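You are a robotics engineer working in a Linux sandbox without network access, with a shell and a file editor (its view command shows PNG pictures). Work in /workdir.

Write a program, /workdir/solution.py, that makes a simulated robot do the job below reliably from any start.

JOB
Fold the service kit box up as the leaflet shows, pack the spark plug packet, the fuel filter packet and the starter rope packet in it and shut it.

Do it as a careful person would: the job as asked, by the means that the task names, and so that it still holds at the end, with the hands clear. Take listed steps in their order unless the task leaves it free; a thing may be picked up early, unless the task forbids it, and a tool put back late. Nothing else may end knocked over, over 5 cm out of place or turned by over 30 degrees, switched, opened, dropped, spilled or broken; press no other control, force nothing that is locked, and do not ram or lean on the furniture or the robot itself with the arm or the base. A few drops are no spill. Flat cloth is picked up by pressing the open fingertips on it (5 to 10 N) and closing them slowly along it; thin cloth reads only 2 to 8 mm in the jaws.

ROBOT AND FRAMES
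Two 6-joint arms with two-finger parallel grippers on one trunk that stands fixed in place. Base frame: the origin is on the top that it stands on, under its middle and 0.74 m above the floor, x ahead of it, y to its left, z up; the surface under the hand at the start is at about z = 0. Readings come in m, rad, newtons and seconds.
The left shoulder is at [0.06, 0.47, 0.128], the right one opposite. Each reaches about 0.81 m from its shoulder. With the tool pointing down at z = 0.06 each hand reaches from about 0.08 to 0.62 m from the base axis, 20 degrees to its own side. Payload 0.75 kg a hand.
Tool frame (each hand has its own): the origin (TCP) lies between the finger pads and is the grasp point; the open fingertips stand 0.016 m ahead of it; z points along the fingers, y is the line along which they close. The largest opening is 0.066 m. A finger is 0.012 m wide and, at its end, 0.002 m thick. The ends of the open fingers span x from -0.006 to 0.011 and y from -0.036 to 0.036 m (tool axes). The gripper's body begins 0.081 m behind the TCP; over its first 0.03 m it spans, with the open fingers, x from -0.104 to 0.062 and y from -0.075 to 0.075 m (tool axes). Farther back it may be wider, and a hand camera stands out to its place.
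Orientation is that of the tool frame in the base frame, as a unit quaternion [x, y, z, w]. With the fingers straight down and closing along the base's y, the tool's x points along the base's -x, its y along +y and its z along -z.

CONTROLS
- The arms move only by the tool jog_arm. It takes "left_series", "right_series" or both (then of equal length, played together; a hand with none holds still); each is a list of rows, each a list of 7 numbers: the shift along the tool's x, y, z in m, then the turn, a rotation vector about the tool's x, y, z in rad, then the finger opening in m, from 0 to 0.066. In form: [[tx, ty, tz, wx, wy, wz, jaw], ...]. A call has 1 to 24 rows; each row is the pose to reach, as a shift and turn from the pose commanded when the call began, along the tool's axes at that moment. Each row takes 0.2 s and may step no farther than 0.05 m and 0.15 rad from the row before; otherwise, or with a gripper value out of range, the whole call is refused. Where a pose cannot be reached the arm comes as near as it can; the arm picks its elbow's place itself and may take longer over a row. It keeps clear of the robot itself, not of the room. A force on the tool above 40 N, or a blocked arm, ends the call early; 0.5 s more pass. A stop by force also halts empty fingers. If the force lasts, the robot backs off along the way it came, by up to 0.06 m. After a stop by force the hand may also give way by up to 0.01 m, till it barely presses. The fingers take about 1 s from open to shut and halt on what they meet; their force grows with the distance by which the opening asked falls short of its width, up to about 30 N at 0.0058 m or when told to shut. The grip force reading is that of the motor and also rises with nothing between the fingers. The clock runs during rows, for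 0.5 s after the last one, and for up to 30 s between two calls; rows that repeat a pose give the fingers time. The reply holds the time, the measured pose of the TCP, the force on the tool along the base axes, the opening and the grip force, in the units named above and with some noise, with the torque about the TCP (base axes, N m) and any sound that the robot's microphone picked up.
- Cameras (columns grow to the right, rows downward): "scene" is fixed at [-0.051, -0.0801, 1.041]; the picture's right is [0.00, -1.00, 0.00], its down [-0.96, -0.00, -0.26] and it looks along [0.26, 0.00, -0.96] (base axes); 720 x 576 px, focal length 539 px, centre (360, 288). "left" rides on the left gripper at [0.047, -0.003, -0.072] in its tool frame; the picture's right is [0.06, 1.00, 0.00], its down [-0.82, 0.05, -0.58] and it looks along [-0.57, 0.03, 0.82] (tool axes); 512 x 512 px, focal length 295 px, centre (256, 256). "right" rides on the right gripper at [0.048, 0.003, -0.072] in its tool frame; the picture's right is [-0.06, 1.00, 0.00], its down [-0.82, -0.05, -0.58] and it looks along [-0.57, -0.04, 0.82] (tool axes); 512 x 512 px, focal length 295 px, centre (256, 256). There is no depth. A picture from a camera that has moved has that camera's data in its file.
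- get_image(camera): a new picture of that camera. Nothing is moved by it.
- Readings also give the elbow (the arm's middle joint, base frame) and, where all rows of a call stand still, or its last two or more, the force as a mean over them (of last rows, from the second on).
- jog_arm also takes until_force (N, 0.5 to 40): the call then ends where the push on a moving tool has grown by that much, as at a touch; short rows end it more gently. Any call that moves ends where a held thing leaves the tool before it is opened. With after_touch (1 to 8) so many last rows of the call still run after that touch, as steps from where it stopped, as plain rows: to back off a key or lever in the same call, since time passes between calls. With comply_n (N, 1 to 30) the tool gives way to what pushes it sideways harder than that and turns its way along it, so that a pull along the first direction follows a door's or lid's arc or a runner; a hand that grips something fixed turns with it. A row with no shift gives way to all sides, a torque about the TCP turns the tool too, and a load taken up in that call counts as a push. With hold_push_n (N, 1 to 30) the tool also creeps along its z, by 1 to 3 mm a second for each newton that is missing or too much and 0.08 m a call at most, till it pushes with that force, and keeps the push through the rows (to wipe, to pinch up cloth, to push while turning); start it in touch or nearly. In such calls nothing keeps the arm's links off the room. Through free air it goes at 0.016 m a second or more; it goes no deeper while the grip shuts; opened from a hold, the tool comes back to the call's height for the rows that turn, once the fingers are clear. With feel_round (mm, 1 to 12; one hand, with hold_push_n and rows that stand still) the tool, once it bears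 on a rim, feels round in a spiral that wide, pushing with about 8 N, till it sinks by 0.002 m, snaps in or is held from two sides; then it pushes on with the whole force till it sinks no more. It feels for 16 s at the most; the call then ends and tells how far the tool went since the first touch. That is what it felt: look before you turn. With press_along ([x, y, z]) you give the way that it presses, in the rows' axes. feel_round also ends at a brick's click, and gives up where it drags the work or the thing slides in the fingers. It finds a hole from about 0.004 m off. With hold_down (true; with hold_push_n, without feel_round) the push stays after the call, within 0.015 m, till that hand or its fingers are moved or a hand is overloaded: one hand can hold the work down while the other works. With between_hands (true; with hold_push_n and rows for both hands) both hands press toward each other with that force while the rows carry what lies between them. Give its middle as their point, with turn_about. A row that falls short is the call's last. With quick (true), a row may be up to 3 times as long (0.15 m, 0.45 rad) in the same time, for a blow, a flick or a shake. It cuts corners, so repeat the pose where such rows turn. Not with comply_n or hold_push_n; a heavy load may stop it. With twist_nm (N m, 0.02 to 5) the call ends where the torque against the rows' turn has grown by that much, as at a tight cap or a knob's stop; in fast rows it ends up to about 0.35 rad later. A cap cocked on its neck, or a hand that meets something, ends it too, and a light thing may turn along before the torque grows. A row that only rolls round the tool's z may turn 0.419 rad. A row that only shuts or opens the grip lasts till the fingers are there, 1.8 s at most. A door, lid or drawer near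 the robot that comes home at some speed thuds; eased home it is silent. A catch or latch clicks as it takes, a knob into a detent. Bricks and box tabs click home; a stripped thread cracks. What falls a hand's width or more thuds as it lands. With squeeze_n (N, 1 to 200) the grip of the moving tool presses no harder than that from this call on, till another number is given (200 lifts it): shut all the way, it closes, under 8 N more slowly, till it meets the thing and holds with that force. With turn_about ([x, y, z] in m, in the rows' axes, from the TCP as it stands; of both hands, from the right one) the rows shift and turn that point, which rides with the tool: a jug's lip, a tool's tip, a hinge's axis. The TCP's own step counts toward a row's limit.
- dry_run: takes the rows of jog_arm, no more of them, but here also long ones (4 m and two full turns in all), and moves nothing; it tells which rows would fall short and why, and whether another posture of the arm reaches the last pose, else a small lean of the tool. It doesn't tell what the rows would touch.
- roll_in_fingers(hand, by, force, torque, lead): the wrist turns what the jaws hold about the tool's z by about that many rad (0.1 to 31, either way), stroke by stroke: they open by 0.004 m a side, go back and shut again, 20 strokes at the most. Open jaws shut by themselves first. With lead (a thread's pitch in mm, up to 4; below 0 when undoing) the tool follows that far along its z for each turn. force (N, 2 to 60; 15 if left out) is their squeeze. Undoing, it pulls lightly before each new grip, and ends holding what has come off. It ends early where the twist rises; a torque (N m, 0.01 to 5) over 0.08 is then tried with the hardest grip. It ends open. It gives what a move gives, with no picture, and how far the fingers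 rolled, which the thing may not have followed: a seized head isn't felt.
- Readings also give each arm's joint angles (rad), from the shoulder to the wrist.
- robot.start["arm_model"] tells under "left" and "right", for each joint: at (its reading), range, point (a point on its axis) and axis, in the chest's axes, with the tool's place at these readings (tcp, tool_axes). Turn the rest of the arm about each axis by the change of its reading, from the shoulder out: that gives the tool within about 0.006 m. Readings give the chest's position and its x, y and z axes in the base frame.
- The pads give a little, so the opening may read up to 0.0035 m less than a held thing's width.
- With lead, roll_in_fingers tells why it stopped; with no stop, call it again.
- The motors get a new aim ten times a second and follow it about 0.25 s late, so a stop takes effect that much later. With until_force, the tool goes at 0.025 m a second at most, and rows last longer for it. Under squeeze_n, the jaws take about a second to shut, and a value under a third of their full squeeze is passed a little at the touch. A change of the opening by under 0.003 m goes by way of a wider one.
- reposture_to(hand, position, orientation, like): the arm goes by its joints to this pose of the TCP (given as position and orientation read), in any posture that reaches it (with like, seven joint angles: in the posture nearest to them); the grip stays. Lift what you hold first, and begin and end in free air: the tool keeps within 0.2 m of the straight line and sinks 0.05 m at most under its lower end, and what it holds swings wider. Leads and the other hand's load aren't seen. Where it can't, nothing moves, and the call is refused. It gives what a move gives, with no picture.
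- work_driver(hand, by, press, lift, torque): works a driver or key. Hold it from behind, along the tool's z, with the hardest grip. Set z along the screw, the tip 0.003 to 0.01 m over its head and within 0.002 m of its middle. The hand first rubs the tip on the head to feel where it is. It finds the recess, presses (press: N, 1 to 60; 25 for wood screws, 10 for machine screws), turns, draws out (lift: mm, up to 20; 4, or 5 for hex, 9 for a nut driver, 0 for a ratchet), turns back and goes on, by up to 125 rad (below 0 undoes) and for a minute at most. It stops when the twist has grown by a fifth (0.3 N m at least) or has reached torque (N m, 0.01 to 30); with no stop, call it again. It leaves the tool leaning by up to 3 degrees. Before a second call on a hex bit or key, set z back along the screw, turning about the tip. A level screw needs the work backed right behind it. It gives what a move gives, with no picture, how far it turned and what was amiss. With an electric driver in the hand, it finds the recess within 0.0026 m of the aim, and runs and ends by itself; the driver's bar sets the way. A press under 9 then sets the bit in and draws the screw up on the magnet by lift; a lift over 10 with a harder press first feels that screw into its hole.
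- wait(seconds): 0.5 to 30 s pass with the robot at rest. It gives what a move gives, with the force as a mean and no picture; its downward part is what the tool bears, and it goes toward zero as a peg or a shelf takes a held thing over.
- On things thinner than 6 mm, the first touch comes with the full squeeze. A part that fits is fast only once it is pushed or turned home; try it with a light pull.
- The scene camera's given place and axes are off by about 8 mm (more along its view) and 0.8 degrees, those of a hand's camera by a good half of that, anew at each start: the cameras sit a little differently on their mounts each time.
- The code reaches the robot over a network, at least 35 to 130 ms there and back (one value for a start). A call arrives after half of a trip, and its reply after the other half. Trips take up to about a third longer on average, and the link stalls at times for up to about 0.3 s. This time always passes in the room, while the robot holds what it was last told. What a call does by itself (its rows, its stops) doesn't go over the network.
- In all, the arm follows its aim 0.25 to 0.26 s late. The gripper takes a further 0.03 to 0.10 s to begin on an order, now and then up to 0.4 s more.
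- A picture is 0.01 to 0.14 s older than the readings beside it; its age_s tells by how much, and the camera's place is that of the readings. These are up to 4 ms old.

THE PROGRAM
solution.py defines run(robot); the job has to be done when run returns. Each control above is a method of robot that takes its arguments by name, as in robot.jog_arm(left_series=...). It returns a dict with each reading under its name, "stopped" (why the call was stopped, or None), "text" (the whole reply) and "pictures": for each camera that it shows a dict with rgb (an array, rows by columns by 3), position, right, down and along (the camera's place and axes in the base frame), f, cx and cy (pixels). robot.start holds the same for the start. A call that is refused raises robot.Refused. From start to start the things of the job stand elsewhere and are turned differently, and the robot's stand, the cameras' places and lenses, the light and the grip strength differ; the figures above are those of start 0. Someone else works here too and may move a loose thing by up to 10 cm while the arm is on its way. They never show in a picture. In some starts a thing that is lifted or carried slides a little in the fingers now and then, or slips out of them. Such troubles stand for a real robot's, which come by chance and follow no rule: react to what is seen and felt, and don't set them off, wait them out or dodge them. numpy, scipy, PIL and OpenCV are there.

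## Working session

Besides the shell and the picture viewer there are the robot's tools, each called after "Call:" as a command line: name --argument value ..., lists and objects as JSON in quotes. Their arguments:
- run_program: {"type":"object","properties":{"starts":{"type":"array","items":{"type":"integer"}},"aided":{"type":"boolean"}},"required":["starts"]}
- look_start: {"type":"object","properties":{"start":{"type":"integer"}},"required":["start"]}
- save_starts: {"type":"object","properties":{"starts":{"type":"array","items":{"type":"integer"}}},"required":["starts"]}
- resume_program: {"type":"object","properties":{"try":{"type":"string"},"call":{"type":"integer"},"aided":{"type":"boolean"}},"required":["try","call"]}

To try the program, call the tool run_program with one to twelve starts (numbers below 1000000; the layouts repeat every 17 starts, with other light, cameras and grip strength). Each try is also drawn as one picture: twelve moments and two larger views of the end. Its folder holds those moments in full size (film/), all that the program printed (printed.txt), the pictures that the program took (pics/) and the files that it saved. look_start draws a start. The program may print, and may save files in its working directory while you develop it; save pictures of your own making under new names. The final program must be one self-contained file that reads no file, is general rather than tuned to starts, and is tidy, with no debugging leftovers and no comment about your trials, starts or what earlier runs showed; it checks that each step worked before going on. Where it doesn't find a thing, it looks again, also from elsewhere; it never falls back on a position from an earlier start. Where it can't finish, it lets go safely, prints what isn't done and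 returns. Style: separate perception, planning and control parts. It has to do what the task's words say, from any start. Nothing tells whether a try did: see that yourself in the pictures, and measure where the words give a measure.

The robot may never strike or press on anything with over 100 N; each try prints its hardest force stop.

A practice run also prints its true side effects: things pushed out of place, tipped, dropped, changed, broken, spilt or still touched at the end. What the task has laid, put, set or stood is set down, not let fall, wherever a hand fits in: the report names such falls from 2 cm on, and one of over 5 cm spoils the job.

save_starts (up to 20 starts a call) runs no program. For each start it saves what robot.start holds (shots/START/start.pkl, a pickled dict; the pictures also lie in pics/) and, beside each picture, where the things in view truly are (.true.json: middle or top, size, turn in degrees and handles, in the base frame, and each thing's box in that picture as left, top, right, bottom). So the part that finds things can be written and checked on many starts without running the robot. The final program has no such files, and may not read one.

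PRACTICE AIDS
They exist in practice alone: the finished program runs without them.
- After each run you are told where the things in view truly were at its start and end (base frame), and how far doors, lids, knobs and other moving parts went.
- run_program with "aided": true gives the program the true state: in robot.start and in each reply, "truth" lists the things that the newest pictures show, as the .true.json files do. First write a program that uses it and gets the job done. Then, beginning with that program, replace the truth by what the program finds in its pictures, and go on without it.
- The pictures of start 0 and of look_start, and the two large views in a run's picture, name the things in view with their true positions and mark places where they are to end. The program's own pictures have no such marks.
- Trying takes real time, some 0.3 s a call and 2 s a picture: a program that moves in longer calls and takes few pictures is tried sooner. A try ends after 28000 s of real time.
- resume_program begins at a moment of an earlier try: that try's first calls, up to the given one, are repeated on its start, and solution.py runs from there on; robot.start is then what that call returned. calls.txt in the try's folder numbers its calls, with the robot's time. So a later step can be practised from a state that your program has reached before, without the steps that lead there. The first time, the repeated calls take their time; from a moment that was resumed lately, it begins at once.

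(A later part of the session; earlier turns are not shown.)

```bash
cd /workdir && cat src/30_strokes.py
```

```text
# ======================================================================================
# Planning: strokes, the tool paths that fold the carton (all in the carton's frame)
# ======================================================================================

Stroke = namedtuple("Stroke", "legs cost")       # legs: {name: waypoints}, in the order of play
Hold = namedtuple("Hold", "pose cost margin")     # how the other hand presses the carton down meanwhile, with shut fingers
# shapes: the fold angles on the way, last the angles at rest
Step = namedtuple("Step", "kind panel strokes holds shapes touched")

TILTS = ((0, 0), (18, 0.1), (-18, 0.1), (33, 0.25), (-33, 0.25))      # sideways tilt of the tool in degrees, and its cost
FRONT = ("front wall", "wall top", "inner wall")
SIDES = {"left": -1, "right": 1}


def placed(T, waypoints):
    return [Waypoint(T @ point.pose, point.jaw, T[:3, :3] @ point.force) for point in waypoints]


def leaning(inward, lean, roll, tilt):
    """Tool axes that close along inward, lean back from it and tilt to the side; roll says which finger is inside."""
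    return tool_axes(rotation(inward * tilt) @ (inward * np.sin(lean) - EZ * np.cos(lean)), roll * inward)


def tip_drop(axes):
    """How far the lowest corner of a fingertip lies under the middle of its inner edge."""
    return 0.005 * abs(axes[2, 0]) + 0.002 * abs(axes[2, 1])


def front_angles(wall, rolled):
    """Fold angles from those, in degrees, of the front wall and of the two creases above it together;
    of these two, the lower one takes the fold first."""
    lower = min(max(rolled / 2, rolled - 20), 90)
    return dict(zip(FRONT, np.array([wall, lower, rolled - lower]) * DEG))


def at_rest(angles, folds):
    return {**angles, **{name: max(angles[name], rest_after(fold)) for name, fold in folds.items()}}


def folding_force(angles, folds, point):
    """The force at point that holds the creases at these folds."""
    levers, moments = [], []
    for name, fold in folds.items():
        T = panel_pose({**angles, **folds}, name)
        levers.append(np.cross(T[:3, :3] @ HINGE_AXES[name], point - transform(T, PANELS[name].hinge)))
        ears = np.interp(fold, [132 * DEG, 150 * DEG], [0, 0.2]) * name.endswith("side")      # they bear on the floor
        moments.append(crease_moment(name, fold, angles[name]) + ears)
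    return np.linalg.lstsq(np.array(levers), np.array(moments), rcond=0.25)[0]


def lift_stroke(name, hinge, length, end, roll, tilt):
    """Lift a panel off the table by friction: the outer fingertip is pushed against its edge and rises."""
    out, jaw = PANELS[name].outward, 0.036
    axes = leaning(-out, 14 * DEG, roll, tilt)

    def at(radius, angle=0.0, height=0.0, push=0.0, down=0.0):
        spoke = out * np.cos(angle) + EZ * np.sin(angle)
        point = hinge * [1, 1, 0] + radius * spoke + (height + tip_drop(axes)) * EZ
        force = np.cross(HINGE_AXES[name], spoke) * crease_moment(name, angle, 0) / length - push * spoke - down * EZ
        return Waypoint(tool_at(point, axes, fingertip(-roll, jaw)), jaw, force)

    clear, touching, push = length + 0.004, length - 0.002, max(13, 2.2 * crease_moment(name, end, 0) / length)
    return {"hover": [at(length + 0.012, height=0.035)._replace(jaw=JAW_OPEN)],
            "reach": [at(length + 0.008, height=0.006), at(clear), at(clear, down=4), at(clear, push=4, down=3),
                      at(touching, push=5, down=3), at(touching, push=push, down=2)],
            "work": [at(touching, angle, push=push) for angle in np.r_[np.array([1, 2.5, 4, 6]) * DEG, np.arange(8 * DEG, end, 2.5 * DEG)]],
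            "leave": [at(length + 0.012, 0.8 * end), at(length + 0.012, 0.8 * end, 0.03)]}


def behind(angles, folds, name, edge, depth, lean):
    """Where a leaning fingertip is that bears on a panel's outer face, that deep below the point edge."""
    overhang = max(0.0, np.pi / 2 - lean - sum(folds.values()))
    point = edge - depth * (PANELS[name].outward * np.cos(overhang) + EZ * np.sin(overhang))
    point = transform(panel_pose({**angles, **folds}, name), point)
    return np.r_[point[:2], max(point[2], 0.003)]


def fold_stroke(angles, name, edge, schedule, lean, roll, tilt):
    """Fold a lifted panel through the schedule of folds, with the outer finger behind the point edge."""
    out, depth, narrow = PANELS[name].outward, 0.011, 0.03
    axes = leaning(-out, lean, roll, tilt)

    def tip(folds):
        return behind(angles, folds, name, edge, depth, lean)

    def at(point, jaw, force=NO_FORCE):
        return Waypoint(tool_at(point + (tip_drop(axes) - 0.001) * EZ, axes, fingertip(-roll, jaw)), jaw, force)

    first, last = tip({part: angles[part] for part in schedule[0]}), tip(schedule[-1])
    fold = [at(tip(folds), np.interp(sum(folds.values()), [50 * DEG, 100 * DEG], [JAW_OPEN, narrow]),
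               folding_force(angles, folds, tip(folds))) for folds in schedule]
    back = [at(tip(folds), narrow) for folds in schedule[::-2] if sum(folds.values()) > 0.56 * sum(schedule[-1].values())]
    clear = np.r_[first[:2], max(last[2] + 0.03, 0.075)]
    return {"hover": [at(first + 0.02 * out + 0.045 * EZ, JAW_OPEN)],
            "reach": [at(first + 0.016 * out + 0.004 * EZ, JAW_OPEN), at(first + 0.004 * out, JAW_OPEN)],
            "work": fold,
            "back": back,
            "leave": [at(clear, max(narrow, 0.04)), at(clear + 0.01 * out + 0.02 * EZ, JAW_OPEN)]}


def ear_stroke(angles, name, roll, tilt):
    """Pinch an ear from above, turn it about its crease well past square, and let it spring back."""
    ear, side = PANELS[name], PANELS[name].parent
    up = PANELS[side].outward
    grasp = ear.hinge * [0, 1, 1] + up * (HALF_WIDTH + 0.028) + 0.046 * ear.outward

    def at(side_angle, ear_angle, jaw, back=0.0):
        T = panel_pose({**angles, side: side_angle, name: ear_angle}, name)
        axes = tool_axes(rotation(EZ * tilt) @ -up, roll * EZ)
        return Waypoint(T @ tool_at(grasp + back * up, axes), jaw)

    start, stand, square, end = angles[name], angles[side], 90 * DEG, (172 if angles["inner wall"] > 60 * DEG else 165) * DEG
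    return {"hover": [at(stand, start, JAW_OPEN, 0.05)],
            "reach": [at(stand, start, 0.04)],
            "work": [at(np.interp(k, [0, 4], [stand, square]), e, 0.0) for k, e in enumerate(np.linspace(start, end, 14))],
            "back": [at(square, e, 0.0) for e in np.linspace(end, 95 * DEG, 6)[1:]],
            "leave": [at(square, 90 * DEG, 0.025), at(square, 90 * DEG, 0.025, 0.05)]}


def raise_stroke(angles, wing, end, first_slant, roll):
    """Pinch a wing and swing the lid and the back wall up by it. The wing may pivot between the pads;
    the slant is that of the tool towards the flap."""
    grasp = np.array([PANELS[wing].outward[0] * (WING_HINGE + 0.027), 0.167, CARD / 2])

    def at(wall, slant, jaw, back=0.0):
        lid = panel_pose({**angles, "back wall": wall}, "lid")
        axes = tool_axes(-EZ * np.cos(slant) - EY * np.sin(slant), roll * EX)
        point = transform(turn_about(PANELS[wing].hinge, angles[wing] * HINGE_AXES[wing]), grasp)
        return Waypoint(lid @ pose(point - back * axes[:, 2], axes), jaw)

    start, rest, last_slant = angles["back wall"], rest_after(end) + 6 * DEG, 43 * DEG
    walls = np.linspace(start, end, 13)
    slants = np.minimum(first_slant + walls - start, last_slant)
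    freed = np.interp(rest, walls, slants)
    return {"hover": [at(start, first_slant, JAW_OPEN, 0.06)],
            "reach": [at(start, first_slant, 0.03, 0.03), at(start, first_slant, 0.03)],
            "work": [at(wall, slant, 0.0) for wall, slant in zip(walls, slants)],
            "back": [at(wall, slant, 0.0) for wall, slant in zip(walls[::-1], slants[::-1]) if wall > rest] + [at(rest, freed, 0.0)],
            "leave": [at(rest, freed, 0.02), at(rest, freed, 0.02, 0.06)]}


def roll_stroke(angles, x, roll, tilt):
    """Roll the inner wall over with the inner fingertip while the outer one backs the front wall, and pinch it home."""
    contact, backing = np.array([x, -0.1476, 0]), -HALF_DEPTH - CARD / 2

    def at(wall, rolled, lean, forward=0, down=0, away=0.0):
        T = panel_pose({**angles, **front_angles(wall, rolled)}, "inner wall")
        point = transform(T, contact - away * EZ)
        jaw = max(point[1] - backing, 0.04 * (rolled < 110)) / np.cos(lean * DEG)
        return Waypoint(tool_at(point, leaning(EY, lean * DEG, roll, tilt), fingertip(roll, jaw)), jaw - 0.002, np.array([0, forward, -down]))

    wall, rolled = angles["front wall"] / DEG, (angles["wall top"] + angles["inner wall"]) / DEG
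    rising = [at(wall + t * (88 - wall), rolled + t * (max(rolled, 92) - rolled), 32, 4 * t, 5 * t) for t in np.linspace(0, 1, 7)]
    near, home = at(wall, rolled, 32, away=0.008), at(90, 180, 0)
    return {"hover": [Waypoint(pose([0, -0.02, 0.035]) @ near.pose, JAW_OPEN)],
            "reach": [near],
            "work": rising + [at(*state) for state in ((88, 110, 22, 5, 8), (88, 125, 13, 4, 9), (88, 140, 6, 3, 8),
                                                       (89, 155, 0, 2, 6), (89, 168, 0, 0, 4), (90, 180, 0, 0, 2))],
            "leave": [home._replace(jaw=0.03), Waypoint(raised(home.pose, 0.065), 0.03)]}


def shut_stroke(angles, x, roll, tilt):
    """Bring the lid over with the outer finger, tuck the flap in with the inner one, and press the lid down."""
    ridge, rest = np.array([x, FLAP_HINGE, -0.002]), angles["flap"] / DEG

    def waypoint(point, lean, jaw, force):
        axes = leaning(-EY, lean, roll, tilt)
        return Waypoint(tool_at(point + tip_drop(axes) * EZ, axes, fingertip(-roll, jaw)), jaw, force)

    def pushing(wall, lid, lean, away=0.0):
        folds = {"back wall": wall * DEG, "lid": lid * DEG}
        point, crease = behind(angles, folds, "lid", ridge, 0.026, lean), "back wall" if wall < 90 else "lid"
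        return waypoint(point + away * EY, lean, JAW_OPEN, 0.6 * folding_force({**angles, **folds, crease: angles[crease]}, {crease: folds[crease]}, point))

    def straddling(lid, flap, back, down, slack=0.0):
        """One fingertip on the lid, back mm from the ridge, and one on the flap, down mm from it."""
        shape = {**angles, "back wall": 90 * DEG, "lid": lid * DEG, "flap": flap * DEG}
        outer = transform(panel_pose(shape, "lid"), ridge - back / 1000 * EY)
        inner = transform(panel_pose(shape, "flap"), ridge * [1, 1, 0] + down / 1000 * EY)
        force = (0.6 * folding_force({**shape, "lid": 0.0}, {"lid": lid * DEG}, outer)
                 + (slack == 0) * 0.7 * folding_force({**shape, "flap": angles["flap"]}, {"flap": flap * DEG}, inner))
        span = inner - outer
        return waypoint(outer, np.arctan2(span[2], -span[1]), min(np.linalg.norm(span) + slack, JAW_OPEN), force)

    wall, lid = angles["back wall"] / DEG, min(angles["lid"] / DEG + 6, 50)
    astride = straddling(59, rest, 26, 23, JAW_OPEN)
    lean = np.arcsin(-astride.pose[1, 2])
    near, down = pushing(wall, angles["lid"] / DEG, lean, 0.015), waypoint(np.array([x, -0.022, RIM - 0.001]), 4 * DEG, 0.05, -12 * EZ)
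    return {"hover": [Waypoint(raised(near.pose, 0.085), JAW_OPEN)],
            "reach": [near._replace(force=NO_FORCE)],
            "work": ([pushing(a, lid, lean) for a in np.linspace(wall, 91, 7)] + [pushing(91, a, lean) for a in np.linspace(lid, 52, 6)[1:]]
                     + [astride]),
            "tuck": ([straddling(60 + 3 * t, rest + t * (108 - rest), 26 + 7 * t, 23 + 2 * t) for t in np.linspace(0, 1, 5)]
                     + [straddling(69, 108, 34, 22), straddling(74, 104, 35, 17), straddling(80, 90, 34, 7, 0.008), down]),
            "leave": [down._replace(force=NO_FORCE), Waypoint(raised(down.pose, 0.02), JAW_OPEN), Waypoint(raised(down.pose, 0.09), JAW_OPEN)]}


def _pointing_down(bearing, lean, quarter_turns):
    return rotation(bearing * DEG * EZ) @ rotation((180 + lean) * DEG * EY) @ rotation(quarter_turns * np.pi / 2 * EZ)


def flat_holds(xs, ys, z=CARD):
    """Ways to press the fingertips on level card, at a grid of points given in mm."""
    holds = []
    for lean, spacing in ((0, 360), (22, 45), (38, 30), (52, 30)):
        for bearing, roll in itertools.product(range(0, 360, spacing), range(4)):
            axes = _pointing_down(bearing, lean, roll)
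            corner = TIP - np.sign(axes[2].round(2)) * [0.005, 0.002, 0]
            holds += [Hold(tool_at([x / 1000, y / 1000, z], axes, corner), lean / 400, 0.004) for x in xs for y in ys]
    return holds


def _family(name):
    return {name}.union(*(_family(child) for child, panel in PANELS.items() if panel.parent == name))


def _flap_site(name):
    """Hinge point, length, places along the edge to work at, and hold points for a panel that starts on the table."""
    if name == "inner wall":
        return np.array([0, -0.112, 0]), 0.0488, (0, -0.022, 0.022), flat_holds((-45, 0, 45), (-10, 25))
    hinge, s = PANELS[name].hinge, PANELS[name].outward[0]
    if name == "flap":
        return hinge, 0.0402, (0, -0.045, 0.045), flat_holds((-70, -35, 0, 35, 70), (168,))
    if name.endswith("wing"):
        return hinge + 0.015 * EY, 0.0395, (0,), flat_holds((0, -35 * s, -65 * s), (140, 190))
    return hinge, 0.0474, (0, -0.03, 0.03), flat_holds((-10 * s, -45 * s), (-35, 0, 35))


def lift_step(angles, name):
    hinge, length, places, holds = _flap_site(name)
    end = (46 if name in ("inner wall", "flap") else 40) * DEG
    folds = front_angles(0, end / DEG) if name == "inner wall" else {name: end}
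    strokes = [Stroke(lift_stroke(name, hinge + along * HINGE_AXES[name], length, end, roll, tilt * DEG), cost + abs(along))
               for along in places for roll in (1, -1) for tilt, cost in TILTS]
    return Step("lift", name, strokes, holds, [angles, {**angles, **folds}, at_rest(angles, folds)], _family(name) | set(folds))


def fold_step(angles, name):
    (hinge, length, places, holds), out = _flap_site(name), PANELS[name].outward
    if name == "inner wall":
        wall, rolled = angles["front wall"] / DEG, (angles["wall top"] + angles["inner wall"]) / DEG
        schedule = [front_angles(max(wall, a), max(rolled, b)) for a, b in
                    [(0, 0)] + [(a, 22) for a in range(10, 91, 10)] + [(91, b) for b in (36, 50, 64, 78, 92, 104)]]
    else:
        end = {"side": 162, "wing": 170, "flap": 102}[name[-4:]]
        schedule = [{name: a} for a in np.linspace(angles[name], end * DEG, 13)]
    edge = hinge * [1, 1, 0] + length * out
    strokes = [Stroke(fold_stroke(angles, name, edge + along * HINGE_AXES[name], schedule, lean * DEG, roll, tilt * DEG),
                      cost + abs(along) + (lean - 32) / 200)
               for along in places for lean in (32, 45) for roll in (1, -1) for tilt, cost in TILTS[:3]]
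    shapes = [{**angles, **folds} for folds in schedule[::3]] + [at_rest(angles, schedule[-1])]
    return Step("fold", name, strokes, holds, shapes, _family(name) | set(schedule[0]))


def ear_step(angles, name):
    s, side = PANELS[PANELS[name].parent].outward[0], PANELS[name].parent
    holds = flat_holds((-10 * s, -45 * s), (-30, 0, 30)) + flat_holds((-50, 0, 50), [88, 140, 190] + [-135, -88] * int(angles["front wall"] < 3 * DEG))
    strokes = [Stroke(ear_stroke(angles, name, roll, tilt * DEG), cost) for roll in (1, -1) for tilt, cost in TILTS]
    shapes = [{**angles, name: a} for a in np.r_[np.linspace(angles[name], 165 * DEG, 6), 84 * DEG]]
    return Step("pinch", name, strokes, holds, shapes, {name, side})


def raise_step(angles, name):
    end = 86 * DEG
    strokes = [Stroke(raise_stroke(angles, side + " wing", end, slant * DEG, roll), (43 - slant) / 300)
               for side in SIDES for slant in (43, 15, -10) for roll in (1, -1)]
    shapes = [{**angles, name: a} for a in np.r_[np.linspace(angles[name], end, 6), rest_after(end)]]
    return Step("pinch", name, strokes, flat_holds((-40, -15, 15, 40), (0, 15, 30)), shapes, _family(name))


def roll_step(angles, name):
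    strokes = [Stroke(roll_stroke(angles, x, roll, tilt * DEG), cost + abs(x))
               for x in (0, -0.015, 0.015) for roll in (1, -1) for tilt, cost in TILTS]
    shapes = [angles] + [{**angles, **front_angles(wall, rolled)} for wall, rolled in ((66, 72), (88, 92), (88, 140), (90, 180))]
    shapes.append({**angles, **front_angles(90, 180), **{part: 88 * DEG for part in PANELS if part.endswith(("side", "front ear"))}})
    return Step("roll", name, strokes, flat_holds((-50, -20, 20, 50), (10, 25)), shapes,
                set(FRONT) | {"left front ear", "right front ear"})


def shut_step(angles, name):
    strokes = [Stroke(shut_stroke(angles, x, roll, tilt * DEG), cost + abs(x))
               for x in (0, -0.025, 0.025) for roll in (1, -1) for tilt, cost in TILTS]
    shapes = [angles, {**angles, "back wall": angles["back wall"] / 2 + 45 * DEG}]
    shapes += [{**angles, "back wall": 90 * DEG, "lid": max(a * DEG, angles["lid"])} for a in (0, 22, 45, 90)]
    shapes[-1:-1] = [{**shapes[-1], "lid": 62 * DEG}]
    shapes[-1]["flap"] = 88 * DEG
    return Step("shut", name, strokes, flat_holds((-75, -55, 55, 75), (-58,), RIM), shapes, _family("back wall"))


Handle = namedtuple("Handle", "hover grip pinch cost")


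def handles(angles):
    """Ways to slide the carton: both fingertips pressed on a small flat panel, or a pinch on a side wall."""
    found, lid_flat = [], angles["back wall"] + angles["lid"] < 3 * DEG
    for side, s in SIDES.items():
        spots = [((0.107, -0.087), 0), ((0.107, 0.086), 0)] if abs(angles[side + " side"]) < 3 * DEG else []
        spots += [((0.122, 0.177), 0.3)] if lid_flat and angles[side + " wing"] < 3 * DEG else []
        for ((x, y), cost), roll, (tilt, extra) in itertools.product(spots, (1, -1), TILTS):
            axes = leaning(EY, 0, roll, tilt * DEG)
            T = tool_at([s * x, y, CARD + tip_drop(axes)], axes)
            found.append(Handle(Waypoint(raised(T, 0.04), JAW_OPEN), Waypoint(T, 0.044, -14 * EZ), False, cost + extra))
        for y, roll, (tilt, extra) in itertools.product((0, -0.025, 0.025) * int(angles[side + " side"] > 55 * DEG), (1, -1), TILTS):
            wall = panel_pose(angles, side + " side")
            axes = tool_axes(rotation(EZ * tilt * DEG) @ (-s * EX), roll * EZ)
            hover, grip = (wall @ tool_at([s * (HALF_WIDTH + height), y, CARD / 2], axes) for height in (0.08, 0.025))
            found.append(Handle(Waypoint(hover, 0.045), Waypoint(grip, 0.03), True, extra + 4 * abs(y)))
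    return found
```

```bash
cd /workdir && cat src/40_planner.py
```

```text
# ======================================================================================
# Planning: who does a stroke from where, and how the arms and the carton get there
# ======================================================================================


class Room:
    """What stands on the table besides the carton."""

    # upright cylinders (x, y, radius, height): the camera mast, and each arm's column and foot plate
    MAST = [(0, 0, 0.048, 0.04), (-0.005, 0, 0.033, 1.0)]
    BASES = [(0.06, y, r, h) for y in (-0.47, 0.47) for r, h in ((0.075, 0.17), (0.115, 0.025))]

    def __init__(self):
        self.leaflet, self.trinkets, self.packets = None, [], {}

    def packet_balls(self, names):
        balls = [np.zeros((0, 4))]
        for name in names:
            length, width, height = PACKETS[name]
            grid = itertools.product(*[np.linspace(-1, 1, int(side / 0.012) + 1) * (side / 2 - 0.008) for side in (length, width)])
            balls.append(balls_of(transform(table_pose(*self.packets[name]), lifted(np.array(list(grid)), height / 2)), 0.0115))
        return np.vstack(balls)

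    def clearance(self, balls, bases=True):
        """Least gap between each group of balls (..., n, 4) and all that must stay untouched."""
        x, y, z, radius = np.moveaxis(balls, -1, 0)
        gaps = np.ones(x.shape)
        for cx, cy, r, height in self.MAST + self.BASES * bases + [(*place, 0.025, 0.025) for place in self.trinkets]:
            gaps = np.minimum(gaps, np.maximum(np.hypot(x - cx, y - cy) - r, z - height))
        (width, depth, height), local = LEAFLET, transform(inverse(table_pose(*self.leaflet)), balls[..., :3])
        face = np.maximum((z * depth - (local[..., 1] + depth / 2) * height) / np.hypot(depth, height),
                          np.maximum(z - height, local[..., 1] - depth / 2 - 0.03))
        end = np.abs(local[..., 0]) - width / 2
        gaps = np.minimum(gaps, np.where((face > 0) & (end > 0), np.hypot(face, end), np.maximum(face, end)))
        return (gaps - radius).min(-1)


Keys = namedtuple("Keys", "poses jaws forces stages held")


def key_poses(legs, last):
    """A few waypoints that stand for a whole stroke, each with the number of the carton's shape at that moment
    and whether the other hand is holding then."""
    keys, held = [], True
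    for name, leg in legs.items():
        if name == "back":      # retraces the work
            continue
        stages = np.linspace(*{"work": (0, last - 1), "tuck": (last, last), "leave": (last, last)}.get(name, (0, 0)), len(leg))
        for point, stage in zip(leg, stages):
            move = point.pose - keys[-1][0] if keys else np.ones((4, 4))
            if (point is leg[-1] or np.linalg.norm(move[:3, 3]) > 0.028 or np.abs(move[:3, :3]).max() > 0.45
                    or np.linalg.norm(point.force - keys[-1][2]) > 7):
                keys.append((*point, round(stage), held))
    return Keys(*(np.array(column) for column in zip(*keys)))


def as_commanded(balls, forces):
    """A working gripper's balls (keys, n, 4), and the same about as they lie towards the holding one in the
    commanded poses, which is where the robot checks them."""
    shift = forces * [0.0018, 0.0018, 0.0008] + 0.025 * EZ
    return np.concatenate([balls, balls + lifted(shift, 0.0)[:, None]]).reshape(-1, 4)


def gap_between_arms(hand, joints, jaws, forces, holder):
    """Least gap between a working arm and the holding arm with the joint angles holder, as they are and as commanded."""
    other = OTHER[hand]
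    gaps = [gap_between(arm_balls(hand, joints, jaws), arm_balls(other, holder, 0.0)).min() + 0.005]
    for q, jaw, force in zip(joints, jaws, forces):
        gaps.append(gap_between(arm_balls(hand, q + joint_yield(hand, q, force), jaw),
                                arm_balls(other, holder + joint_yield(other, holder, bracing(force)), 0.0)))
    return min(gaps) - 0.005


Stance = namedtuple("Stance", "score hand stroke hold")
HOVER = 0.04


class Choices:
    """A step's strokes and holds, rated as far as that does not depend on where the carton lies.
    Ratings are 1 with all the wanted margins and 0 where something touches or a joint is at its limit."""

    def __init__(self, step):
        self.step = step
        shapes = [carton_balls(shape) for shape in step.shapes]
        card = np.vstack(shapes[:-1])
        card = card[np.unique(np.round(card[:, :3] / 0.006), axis=0, return_index=True)[1]]
        bystanders = carton_balls(step.shapes[0], set(PANELS) - step.touched)
        self.keys = [key_poses(stroke.legs, len(shapes) - 1) for stroke in step.strokes]
        swept = [gripper_balls(keys.poses, keys.jaws) for keys in self.keys]
        self.stroke_costs = np.array([stroke.cost for stroke in step.strokes])
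        self.stroke_ratings = np.array([min(self._off_table(path).min(), gap_between(path[:, ABOVE_TIPS], bystanders).min() + 0.004,
                                            *(gap_between(balls[ABOVE_FINGERS], shapes[stage]) for balls, stage in zip(path, keys.stages)))
                                        for path, keys in zip(swept, self.keys)]) / 0.008
        holds, costs, margins = (np.array(column) for column in zip(*step.holds))
        balls = gripper_balls(holds, np.zeros(len(holds)))
        ratings = np.minimum(self._off_table(balls), gap_between(balls[:, ABOVE_TIPS], card) - margins) / 0.008
        keep = ratings >= min(0.3, ratings.max())
        self.holds, self.hold_costs, self.hold_ratings = holds[keep], costs[keep], ratings[keep]
        self.pair_ratings = np.array([np.minimum(gap_between(balls[keep], as_commanded(path[keys.held], keys.forces[keys.held])) / 0.02,
                                                 self._steadiness(keys)) for path, keys in zip(swept, self.keys)])

    def _steadiness(self, keys):
        """Rating of each hold by the moment with which the stroke would spin the carton about it."""
        levers = (keys.poses @ np.r_[TIP, 1])[:, None, :3] - (self.holds @ np.r_[TIP, 1])[:, :3]
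        return (0.95 - np.abs(np.cross(levers, keys.forces[:, None])[keys.held, :, 2]).max(0)) / 0.55

    @staticmethod
    def _off_table(balls):
        return (balls[..., ABOVE_FINGERS, 2] - balls[..., ABOVE_FINGERS, 3]).min(-1) - CARD


class Planner:
    PARKED = {hand: tool_at([0.25, 0.47 * s, 0.19], tool_axes(-EZ, EY)) for hand, s in (("left", 1), ("right", -1))}
    GRID = np.arange(0.06, 0.421, 0.02), np.arange(-0.32, 0.141, 0.02), np.arange(-180, 180, 10) * DEG
    JOINT_STEP = np.array([0.07, 0.07, 0.08, 0.11, 0.11, 0.13])
    ENOUGH = 0.4

    def __init__(self, room, estimator):
        self.room, self.estimator = room, estimator
        self.places = np.stack(np.meshgrid(*self.GRID, indexing="ij"), -1).reshape(-1, 3)

    def reach(self, hand, poses, jaws, forces=None):
        """Rating of each path of tool poses (..., n, 4, 4) by joint limits, by the forces to exert and by the room."""
        q = solve_joints(hand, poses)
        ratings = joint_margin(q - self.estimator.offsets(hand)).min(-1) / 0.2
        if q.shape[-2] > 1:
            ratings[np.abs(np.diff(q, axis=-2)).max((-1, -2)) > 2.5] = -1
        # with the elbow nearly straight or nearly shut, the joints' friction reads as so much force that little is left to work with
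        ratings = np.minimum(ratings, np.interp(q[..., 2] - ELBOW_SET, np.array([10, 55, 125, 155]) * DEG, [0, 1, 1, 0]).min(-1))
        good = ratings > 0
        if good.any() and forces is not None and forces.any():
            ratings[good] = np.minimum(ratings[good], (42 - push_reading(hand, q[good], forces[good]).max(-1)) / 10)
        if good.any():
            balls = arm_balls(hand, q[good], np.broadcast_to(jaws, q.shape[:-1])[good])
            ratings[good] = np.minimum(ratings[good], self.room.clearance(balls).min(-1) / 0.02)
        return np.minimum(ratings, 1)

    def _scores(self, choices, cartons, hand):
        """Scores by carton pose, stroke and hold, with this hand doing the stroke."""
        strokes = np.stack([self.reach(hand, cartons[:, None] @ keys.poses, keys.jaws, keys.forces @ np.swapaxes(cartons[:, :3, :3], 1, 2))
                            if rating > 0 else -np.ones(len(cartons)) for keys, rating in zip(choices.keys, choices.stroke_ratings)], 1)
        strokes = np.minimum(strokes, choices.stroke_ratings)
        holds, useful = -np.ones((len(cartons), len(choices.holds))), strokes.max(1) > 0
        holds[useful] = self.reach(OTHER[hand], (cartons[useful, None] @ choices.holds)[:, :, None], 0.0)
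        ratings = np.minimum(np.minimum(strokes[:, :, None], choices.pair_ratings), np.minimum(holds, choices.hold_ratings)[:, None])
        return ratings - choices.stroke_costs[:, None] - choices.hold_costs

    def survey(self, choices, places):
        """The best score of a step at each of these places of the carton, before the arms are checked against each other."""
        if not len(places):
            return np.zeros(0)
        parts = np.array_split(table_pose(*places.T), 1 + len(places) // 25)
        return np.concatenate([np.max([self._scores(choices, part, hand).max((1, 2)) for hand in HANDS], 0) for part in parts])

    def stance(self, choices, carton, held=None):
        """The best hand, stroke and hold for a step; held is the hand and hold already in place, which is liked."""
        best, card = Stance(-1, None, None, None), carton_balls(choices.step.shapes[0], table=carton)
        for hand in HANDS:
            scores = self._scores(choices, carton[None], hand)[0]
            if held and held[0] == OTHER[hand]:
                scores[:, np.abs(choices.holds - held[1]).max((1, 2)) < 1e-6] += 0.1
            for index in np.argsort(-scores, axis=None)[:200]:
                i, j = np.unravel_index(index, scores.shape)
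                if scores[i, j] <= max(best.score, 0):
                    break
                poses, jaws, forces = (part[choices.keys[i].held] for part in choices.keys[i][:3])
                holder = solve_joints(OTHER[hand], carton @ choices.holds[j])
                gap = gap_between_arms(hand, solve_joints(hand, carton @ poses), jaws, forces @ carton[:3, :3].T, holder)
                score = min(scores[i, j], gap / 0.02)
                if score > max(best.score, 0) and self._way_in(hand, carton @ poses[0], np.vstack([arm_balls(OTHER[hand], holder, 0.0), card])):
                    best = Stance(score, hand, choices.step.strokes[i], choices.holds[j])
        return best

    def _way_in(self, hand, T, obstacles):
        ends = solve_joints(hand, np.array([self.PARKED[hand], T]))
        return self.transit(hand, *ends, [JAW_OPEN], obstacles, patience=0) is not None

    # ---- sliding the carton ----

    def carton_clearance(self, angles, places):
        """Gap between the carton and the room at each place; flat card may lie under an arm's foot plate."""
        rim = carton_rim(angles)
        rim = rim[np.unique(np.round(rim / [0.03, 0.03, 1]), axis=0, return_index=True)[1]]
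        standing, gaps = rim[:, 2] > 2 * CARD, []
        for part in np.array_split(table_pose(*places.T), 1 + len(places) // 1000):
            balls = balls_of(rim @ np.swapaxes(part[:, :3, :3], 1, 2) + part[:, None, :3, 3], 0.006)
            gap = self.room.clearance(balls, bases=False)
            gaps.append(np.minimum(gap, self.room.clearance(balls[:, standing])) if standing.any() else gap)
        return np.concatenate(gaps)

    @staticmethod
    def effort(move):
        return np.linalg.norm(move * [1, 1, 0.2], axis=-1)

    def slides(self, angles, start):
        """Cost of sliding the carton from start to each of self.places, their clearances, and each one's predecessor."""
        shape, gaps = tuple(len(axis) for axis in self.GRID), self.carton_clearance(angles, self.places)
        toll = 1 + np.clip((0.03 - gaps) / 0.015, 0, None) ** 2 + 300 * (gaps < -0.008)
        index, spacing = np.arange(len(gaps)).reshape(shape), np.array([axis[1] - axis[0] for axis in self.GRID])
        padded, links = np.pad(np.pad(index, [(0, 0), (0, 0), (1, 1)], "wrap"), [(1, 1), (1, 1), (0, 0)], constant_values=-1), []
        for move in itertools.product((-1, 0, 1), repeat=3):
            neighbour = padded[tuple(slice(1 + d, 1 + d + n) for d, n in zip(move, shape))]
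            a, b = index[neighbour >= 0], neighbour[neighbour >= 0]
            links.append((self.effort(spacing * move) * (toll[a] + toll[b]) / 2, a, b))
        away = self.effort(self.moves(start, self.places))
        near = np.argsort(away)[:10]
        links.append(((away[near] + 1e-4) * toll[near], np.full(len(near), len(gaps)), near))
        costs, a, b = (np.concatenate(part) for part in zip(*links))
        costs, before = csgraph.dijkstra(csr_matrix((costs, (a, b)), (len(gaps) + 1,) * 2), indices=len(gaps), return_predecessors=True)
        return costs[:-1], gaps, before[:-1]

    @staticmethod
    def moves(start, places):
        moves = places - start
        moves[..., 2] = wrap(moves[..., 2])
        return moves

    def route(self, angles, start, goal):
        """Places in small steps along which the carton slides from start to the place numbered goal."""
        before, chain = self.slides(angles, start)[2], [goal]
        while before[chain[-1]] < len(before):
            chain.append(before[chain[-1]])
        chain = np.vstack([start, self.places[chain[::-1]]])
        chain[:, 2] = np.unwrap(chain[:, 2])
        gaps, route, i = self.carton_clearance(angles, chain), [chain[:1]], 0
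        while i < len(chain) - 1:
            for j in range(len(chain) - 1, i, -1):
                line = np.linspace(chain[i], chain[j], 2 + int(self.effort(chain[j] - chain[i]) / 0.012))[1:]
                if j == i + 1 or self.carton_clearance(angles, line).min() > min(gaps[i:j + 1].min() - 0.002, 0.025):
                    break
            route.append(line)
            i = j
        return np.vstack(route)

    def best_place(self, angles, start, groups, shunned=()):
        """The place from which the most of the coming work can be done. groups holds the tasks in the order in which
        they are due, each task a list of Choices; gives the place's number, or None if it allows no task of the first group."""
        costs, gaps, _ = self.slides(angles, start)
        usable = (gaps > 0.008) & (costs < 8)
        for place in shunned:
            usable &= self.effort(self.moves(place, self.places)) > 0.04
        candidates = np.flatnonzero(usable)
        draw = np.random.default_rng(len(shunned)).random(len(candidates))
        candidates = candidates[np.argsort(draw * (0.5 + costs[candidates]))[:420]]
        values = -0.9 * np.sqrt(costs[candidates]) + np.minimum(gaps[candidates], 0.04) * 10
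        running = np.ones(len(candidates), bool)
        for number, group in enumerate(groups):
            places, done = self.places[candidates[running]], []
            for task in group:
                scores = np.ones(len(places))
                for choices in task:
                    alive = scores > self.ENOUGH
                    scores[alive] = np.minimum(scores[alive], self.survey(choices, places[alive]))
                done.append(scores > self.ENOUGH)
                values[running] += np.where(done[-1], 2 * np.minimum(scores, 0.9) if number == 0 else 0.7 * scores, 0)
            if number == 0:
                values[~np.any(done, 0)] = -np.inf
            running[running] = np.all(done, 0)
            running &= values >= np.sort(values)[-60:][0]
            if not running.any():
                break
        return candidates[values.argmax()] if len(values) and np.isfinite(values.max()) else None

    def slide_grip(self, angles, route):
        """The hand and handle that take the carton farthest along the route, and the number of its places that they cover."""
        cartons, card, best = table_pose(*route.T), carton_balls(angles), (0, None, None, 0)
        for handle in handles(angles):
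            poses = np.array([handle.hover.pose, handle.grip.pose])
            if gap_between(gripper_balls(poses, [handle.grip.jaw] * 2)[:, ABOVE_FINGERS], card).min() < 0.005:
                continue
            for hand in HANDS:
                ratings = np.minimum.accumulate(self.reach(hand, cartons[:, None] @ poses, handle.hover.jaw))
                jumps = np.abs(np.diff(solve_joints(hand, cartons @ poses[1]), axis=0)).max(1) > 1
                count = int(((ratings > 0.2) & (np.r_[0, np.cumsum(jumps)] == 0)).sum())
                value = (count - 1) * (1 + ratings[count - 1] - handle.cost)
                if count > 1 and value > best[0]:
                    best = value, hand, handle, count
        return best[1:]

    # ---- free moves ----

    def transit(self, hand, start, goal, jaws, obstacles, patience=200):
        """Joint rows from start to goal that keep clear of the room, the table and the obstacles (balls); None if there are none."""
        def above(q, height):
            T = raised(forward(hand, q), height)
            T[:2, 3] += 0.3 * height * unit(SHOULDER[hand][:2] - T[:2, 3])
            up = solve_joints(hand, T)
            up[5] = q[5] + wrap(up[5] - q[5])
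            return np.clip(up, JOINT_LOW + 0.1, JOINT_HIGH - 0.1) if height else q

        def rated(corners):
            rows = np.vstack([np.linspace(a, b, 2 + int(np.max(np.abs(b - a) / self.JOINT_STEP)))[1:]
                              for a, b in zip(corners, corners[1:]) if b is not a])
            balls = arm_balls(hand, np.vstack([start, (np.vstack([start, rows[:-1]]) + rows) / 2, rows]), max(jaws))
            gaps = np.minimum(np.minimum(self.room.clearance(balls), gap_between(balls, obstacles)),
                              (balls[..., 2] - balls[..., 3]).min(1))
            blocked = gaps.min() < min(0.006, gaps[0] - 0.002, gaps[-1] - 0.002)
            return np.inf if blocked else len(rows) + 30 * (np.clip(1 - gaps / 0.028, 0, 1) ** 2).sum(), rows

        heights = (0, 0.05, 0.11, 0.2)
        tries = [rated([start, above(start, a), above(goal, b), goal]) for a, b in itertools.product(heights, heights) if abs(a - b) < 0.12]
        draw, parked = np.random.default_rng(0), solve_joints(hand, self.PARKED[hand])
        while len(tries) < patience and (min(cost for cost, _ in tries) == np.inf or 13 < len(tries) < 40):
            ends = [above(q, draw.choice(heights[:3])) for q in (start, goal)]
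            via = draw.dirichlet([1, 1, 1]) @ [*ends, parked] + draw.normal(0, 0.2, 6)
            tries.append(rated([start, ends[0], above(via, 0.01 + 0.2 * draw.random()), ends[1], goal]))
        cost, rows = min(tries, key=lambda found: found[0])
        return rows if cost < np.inf else None
```

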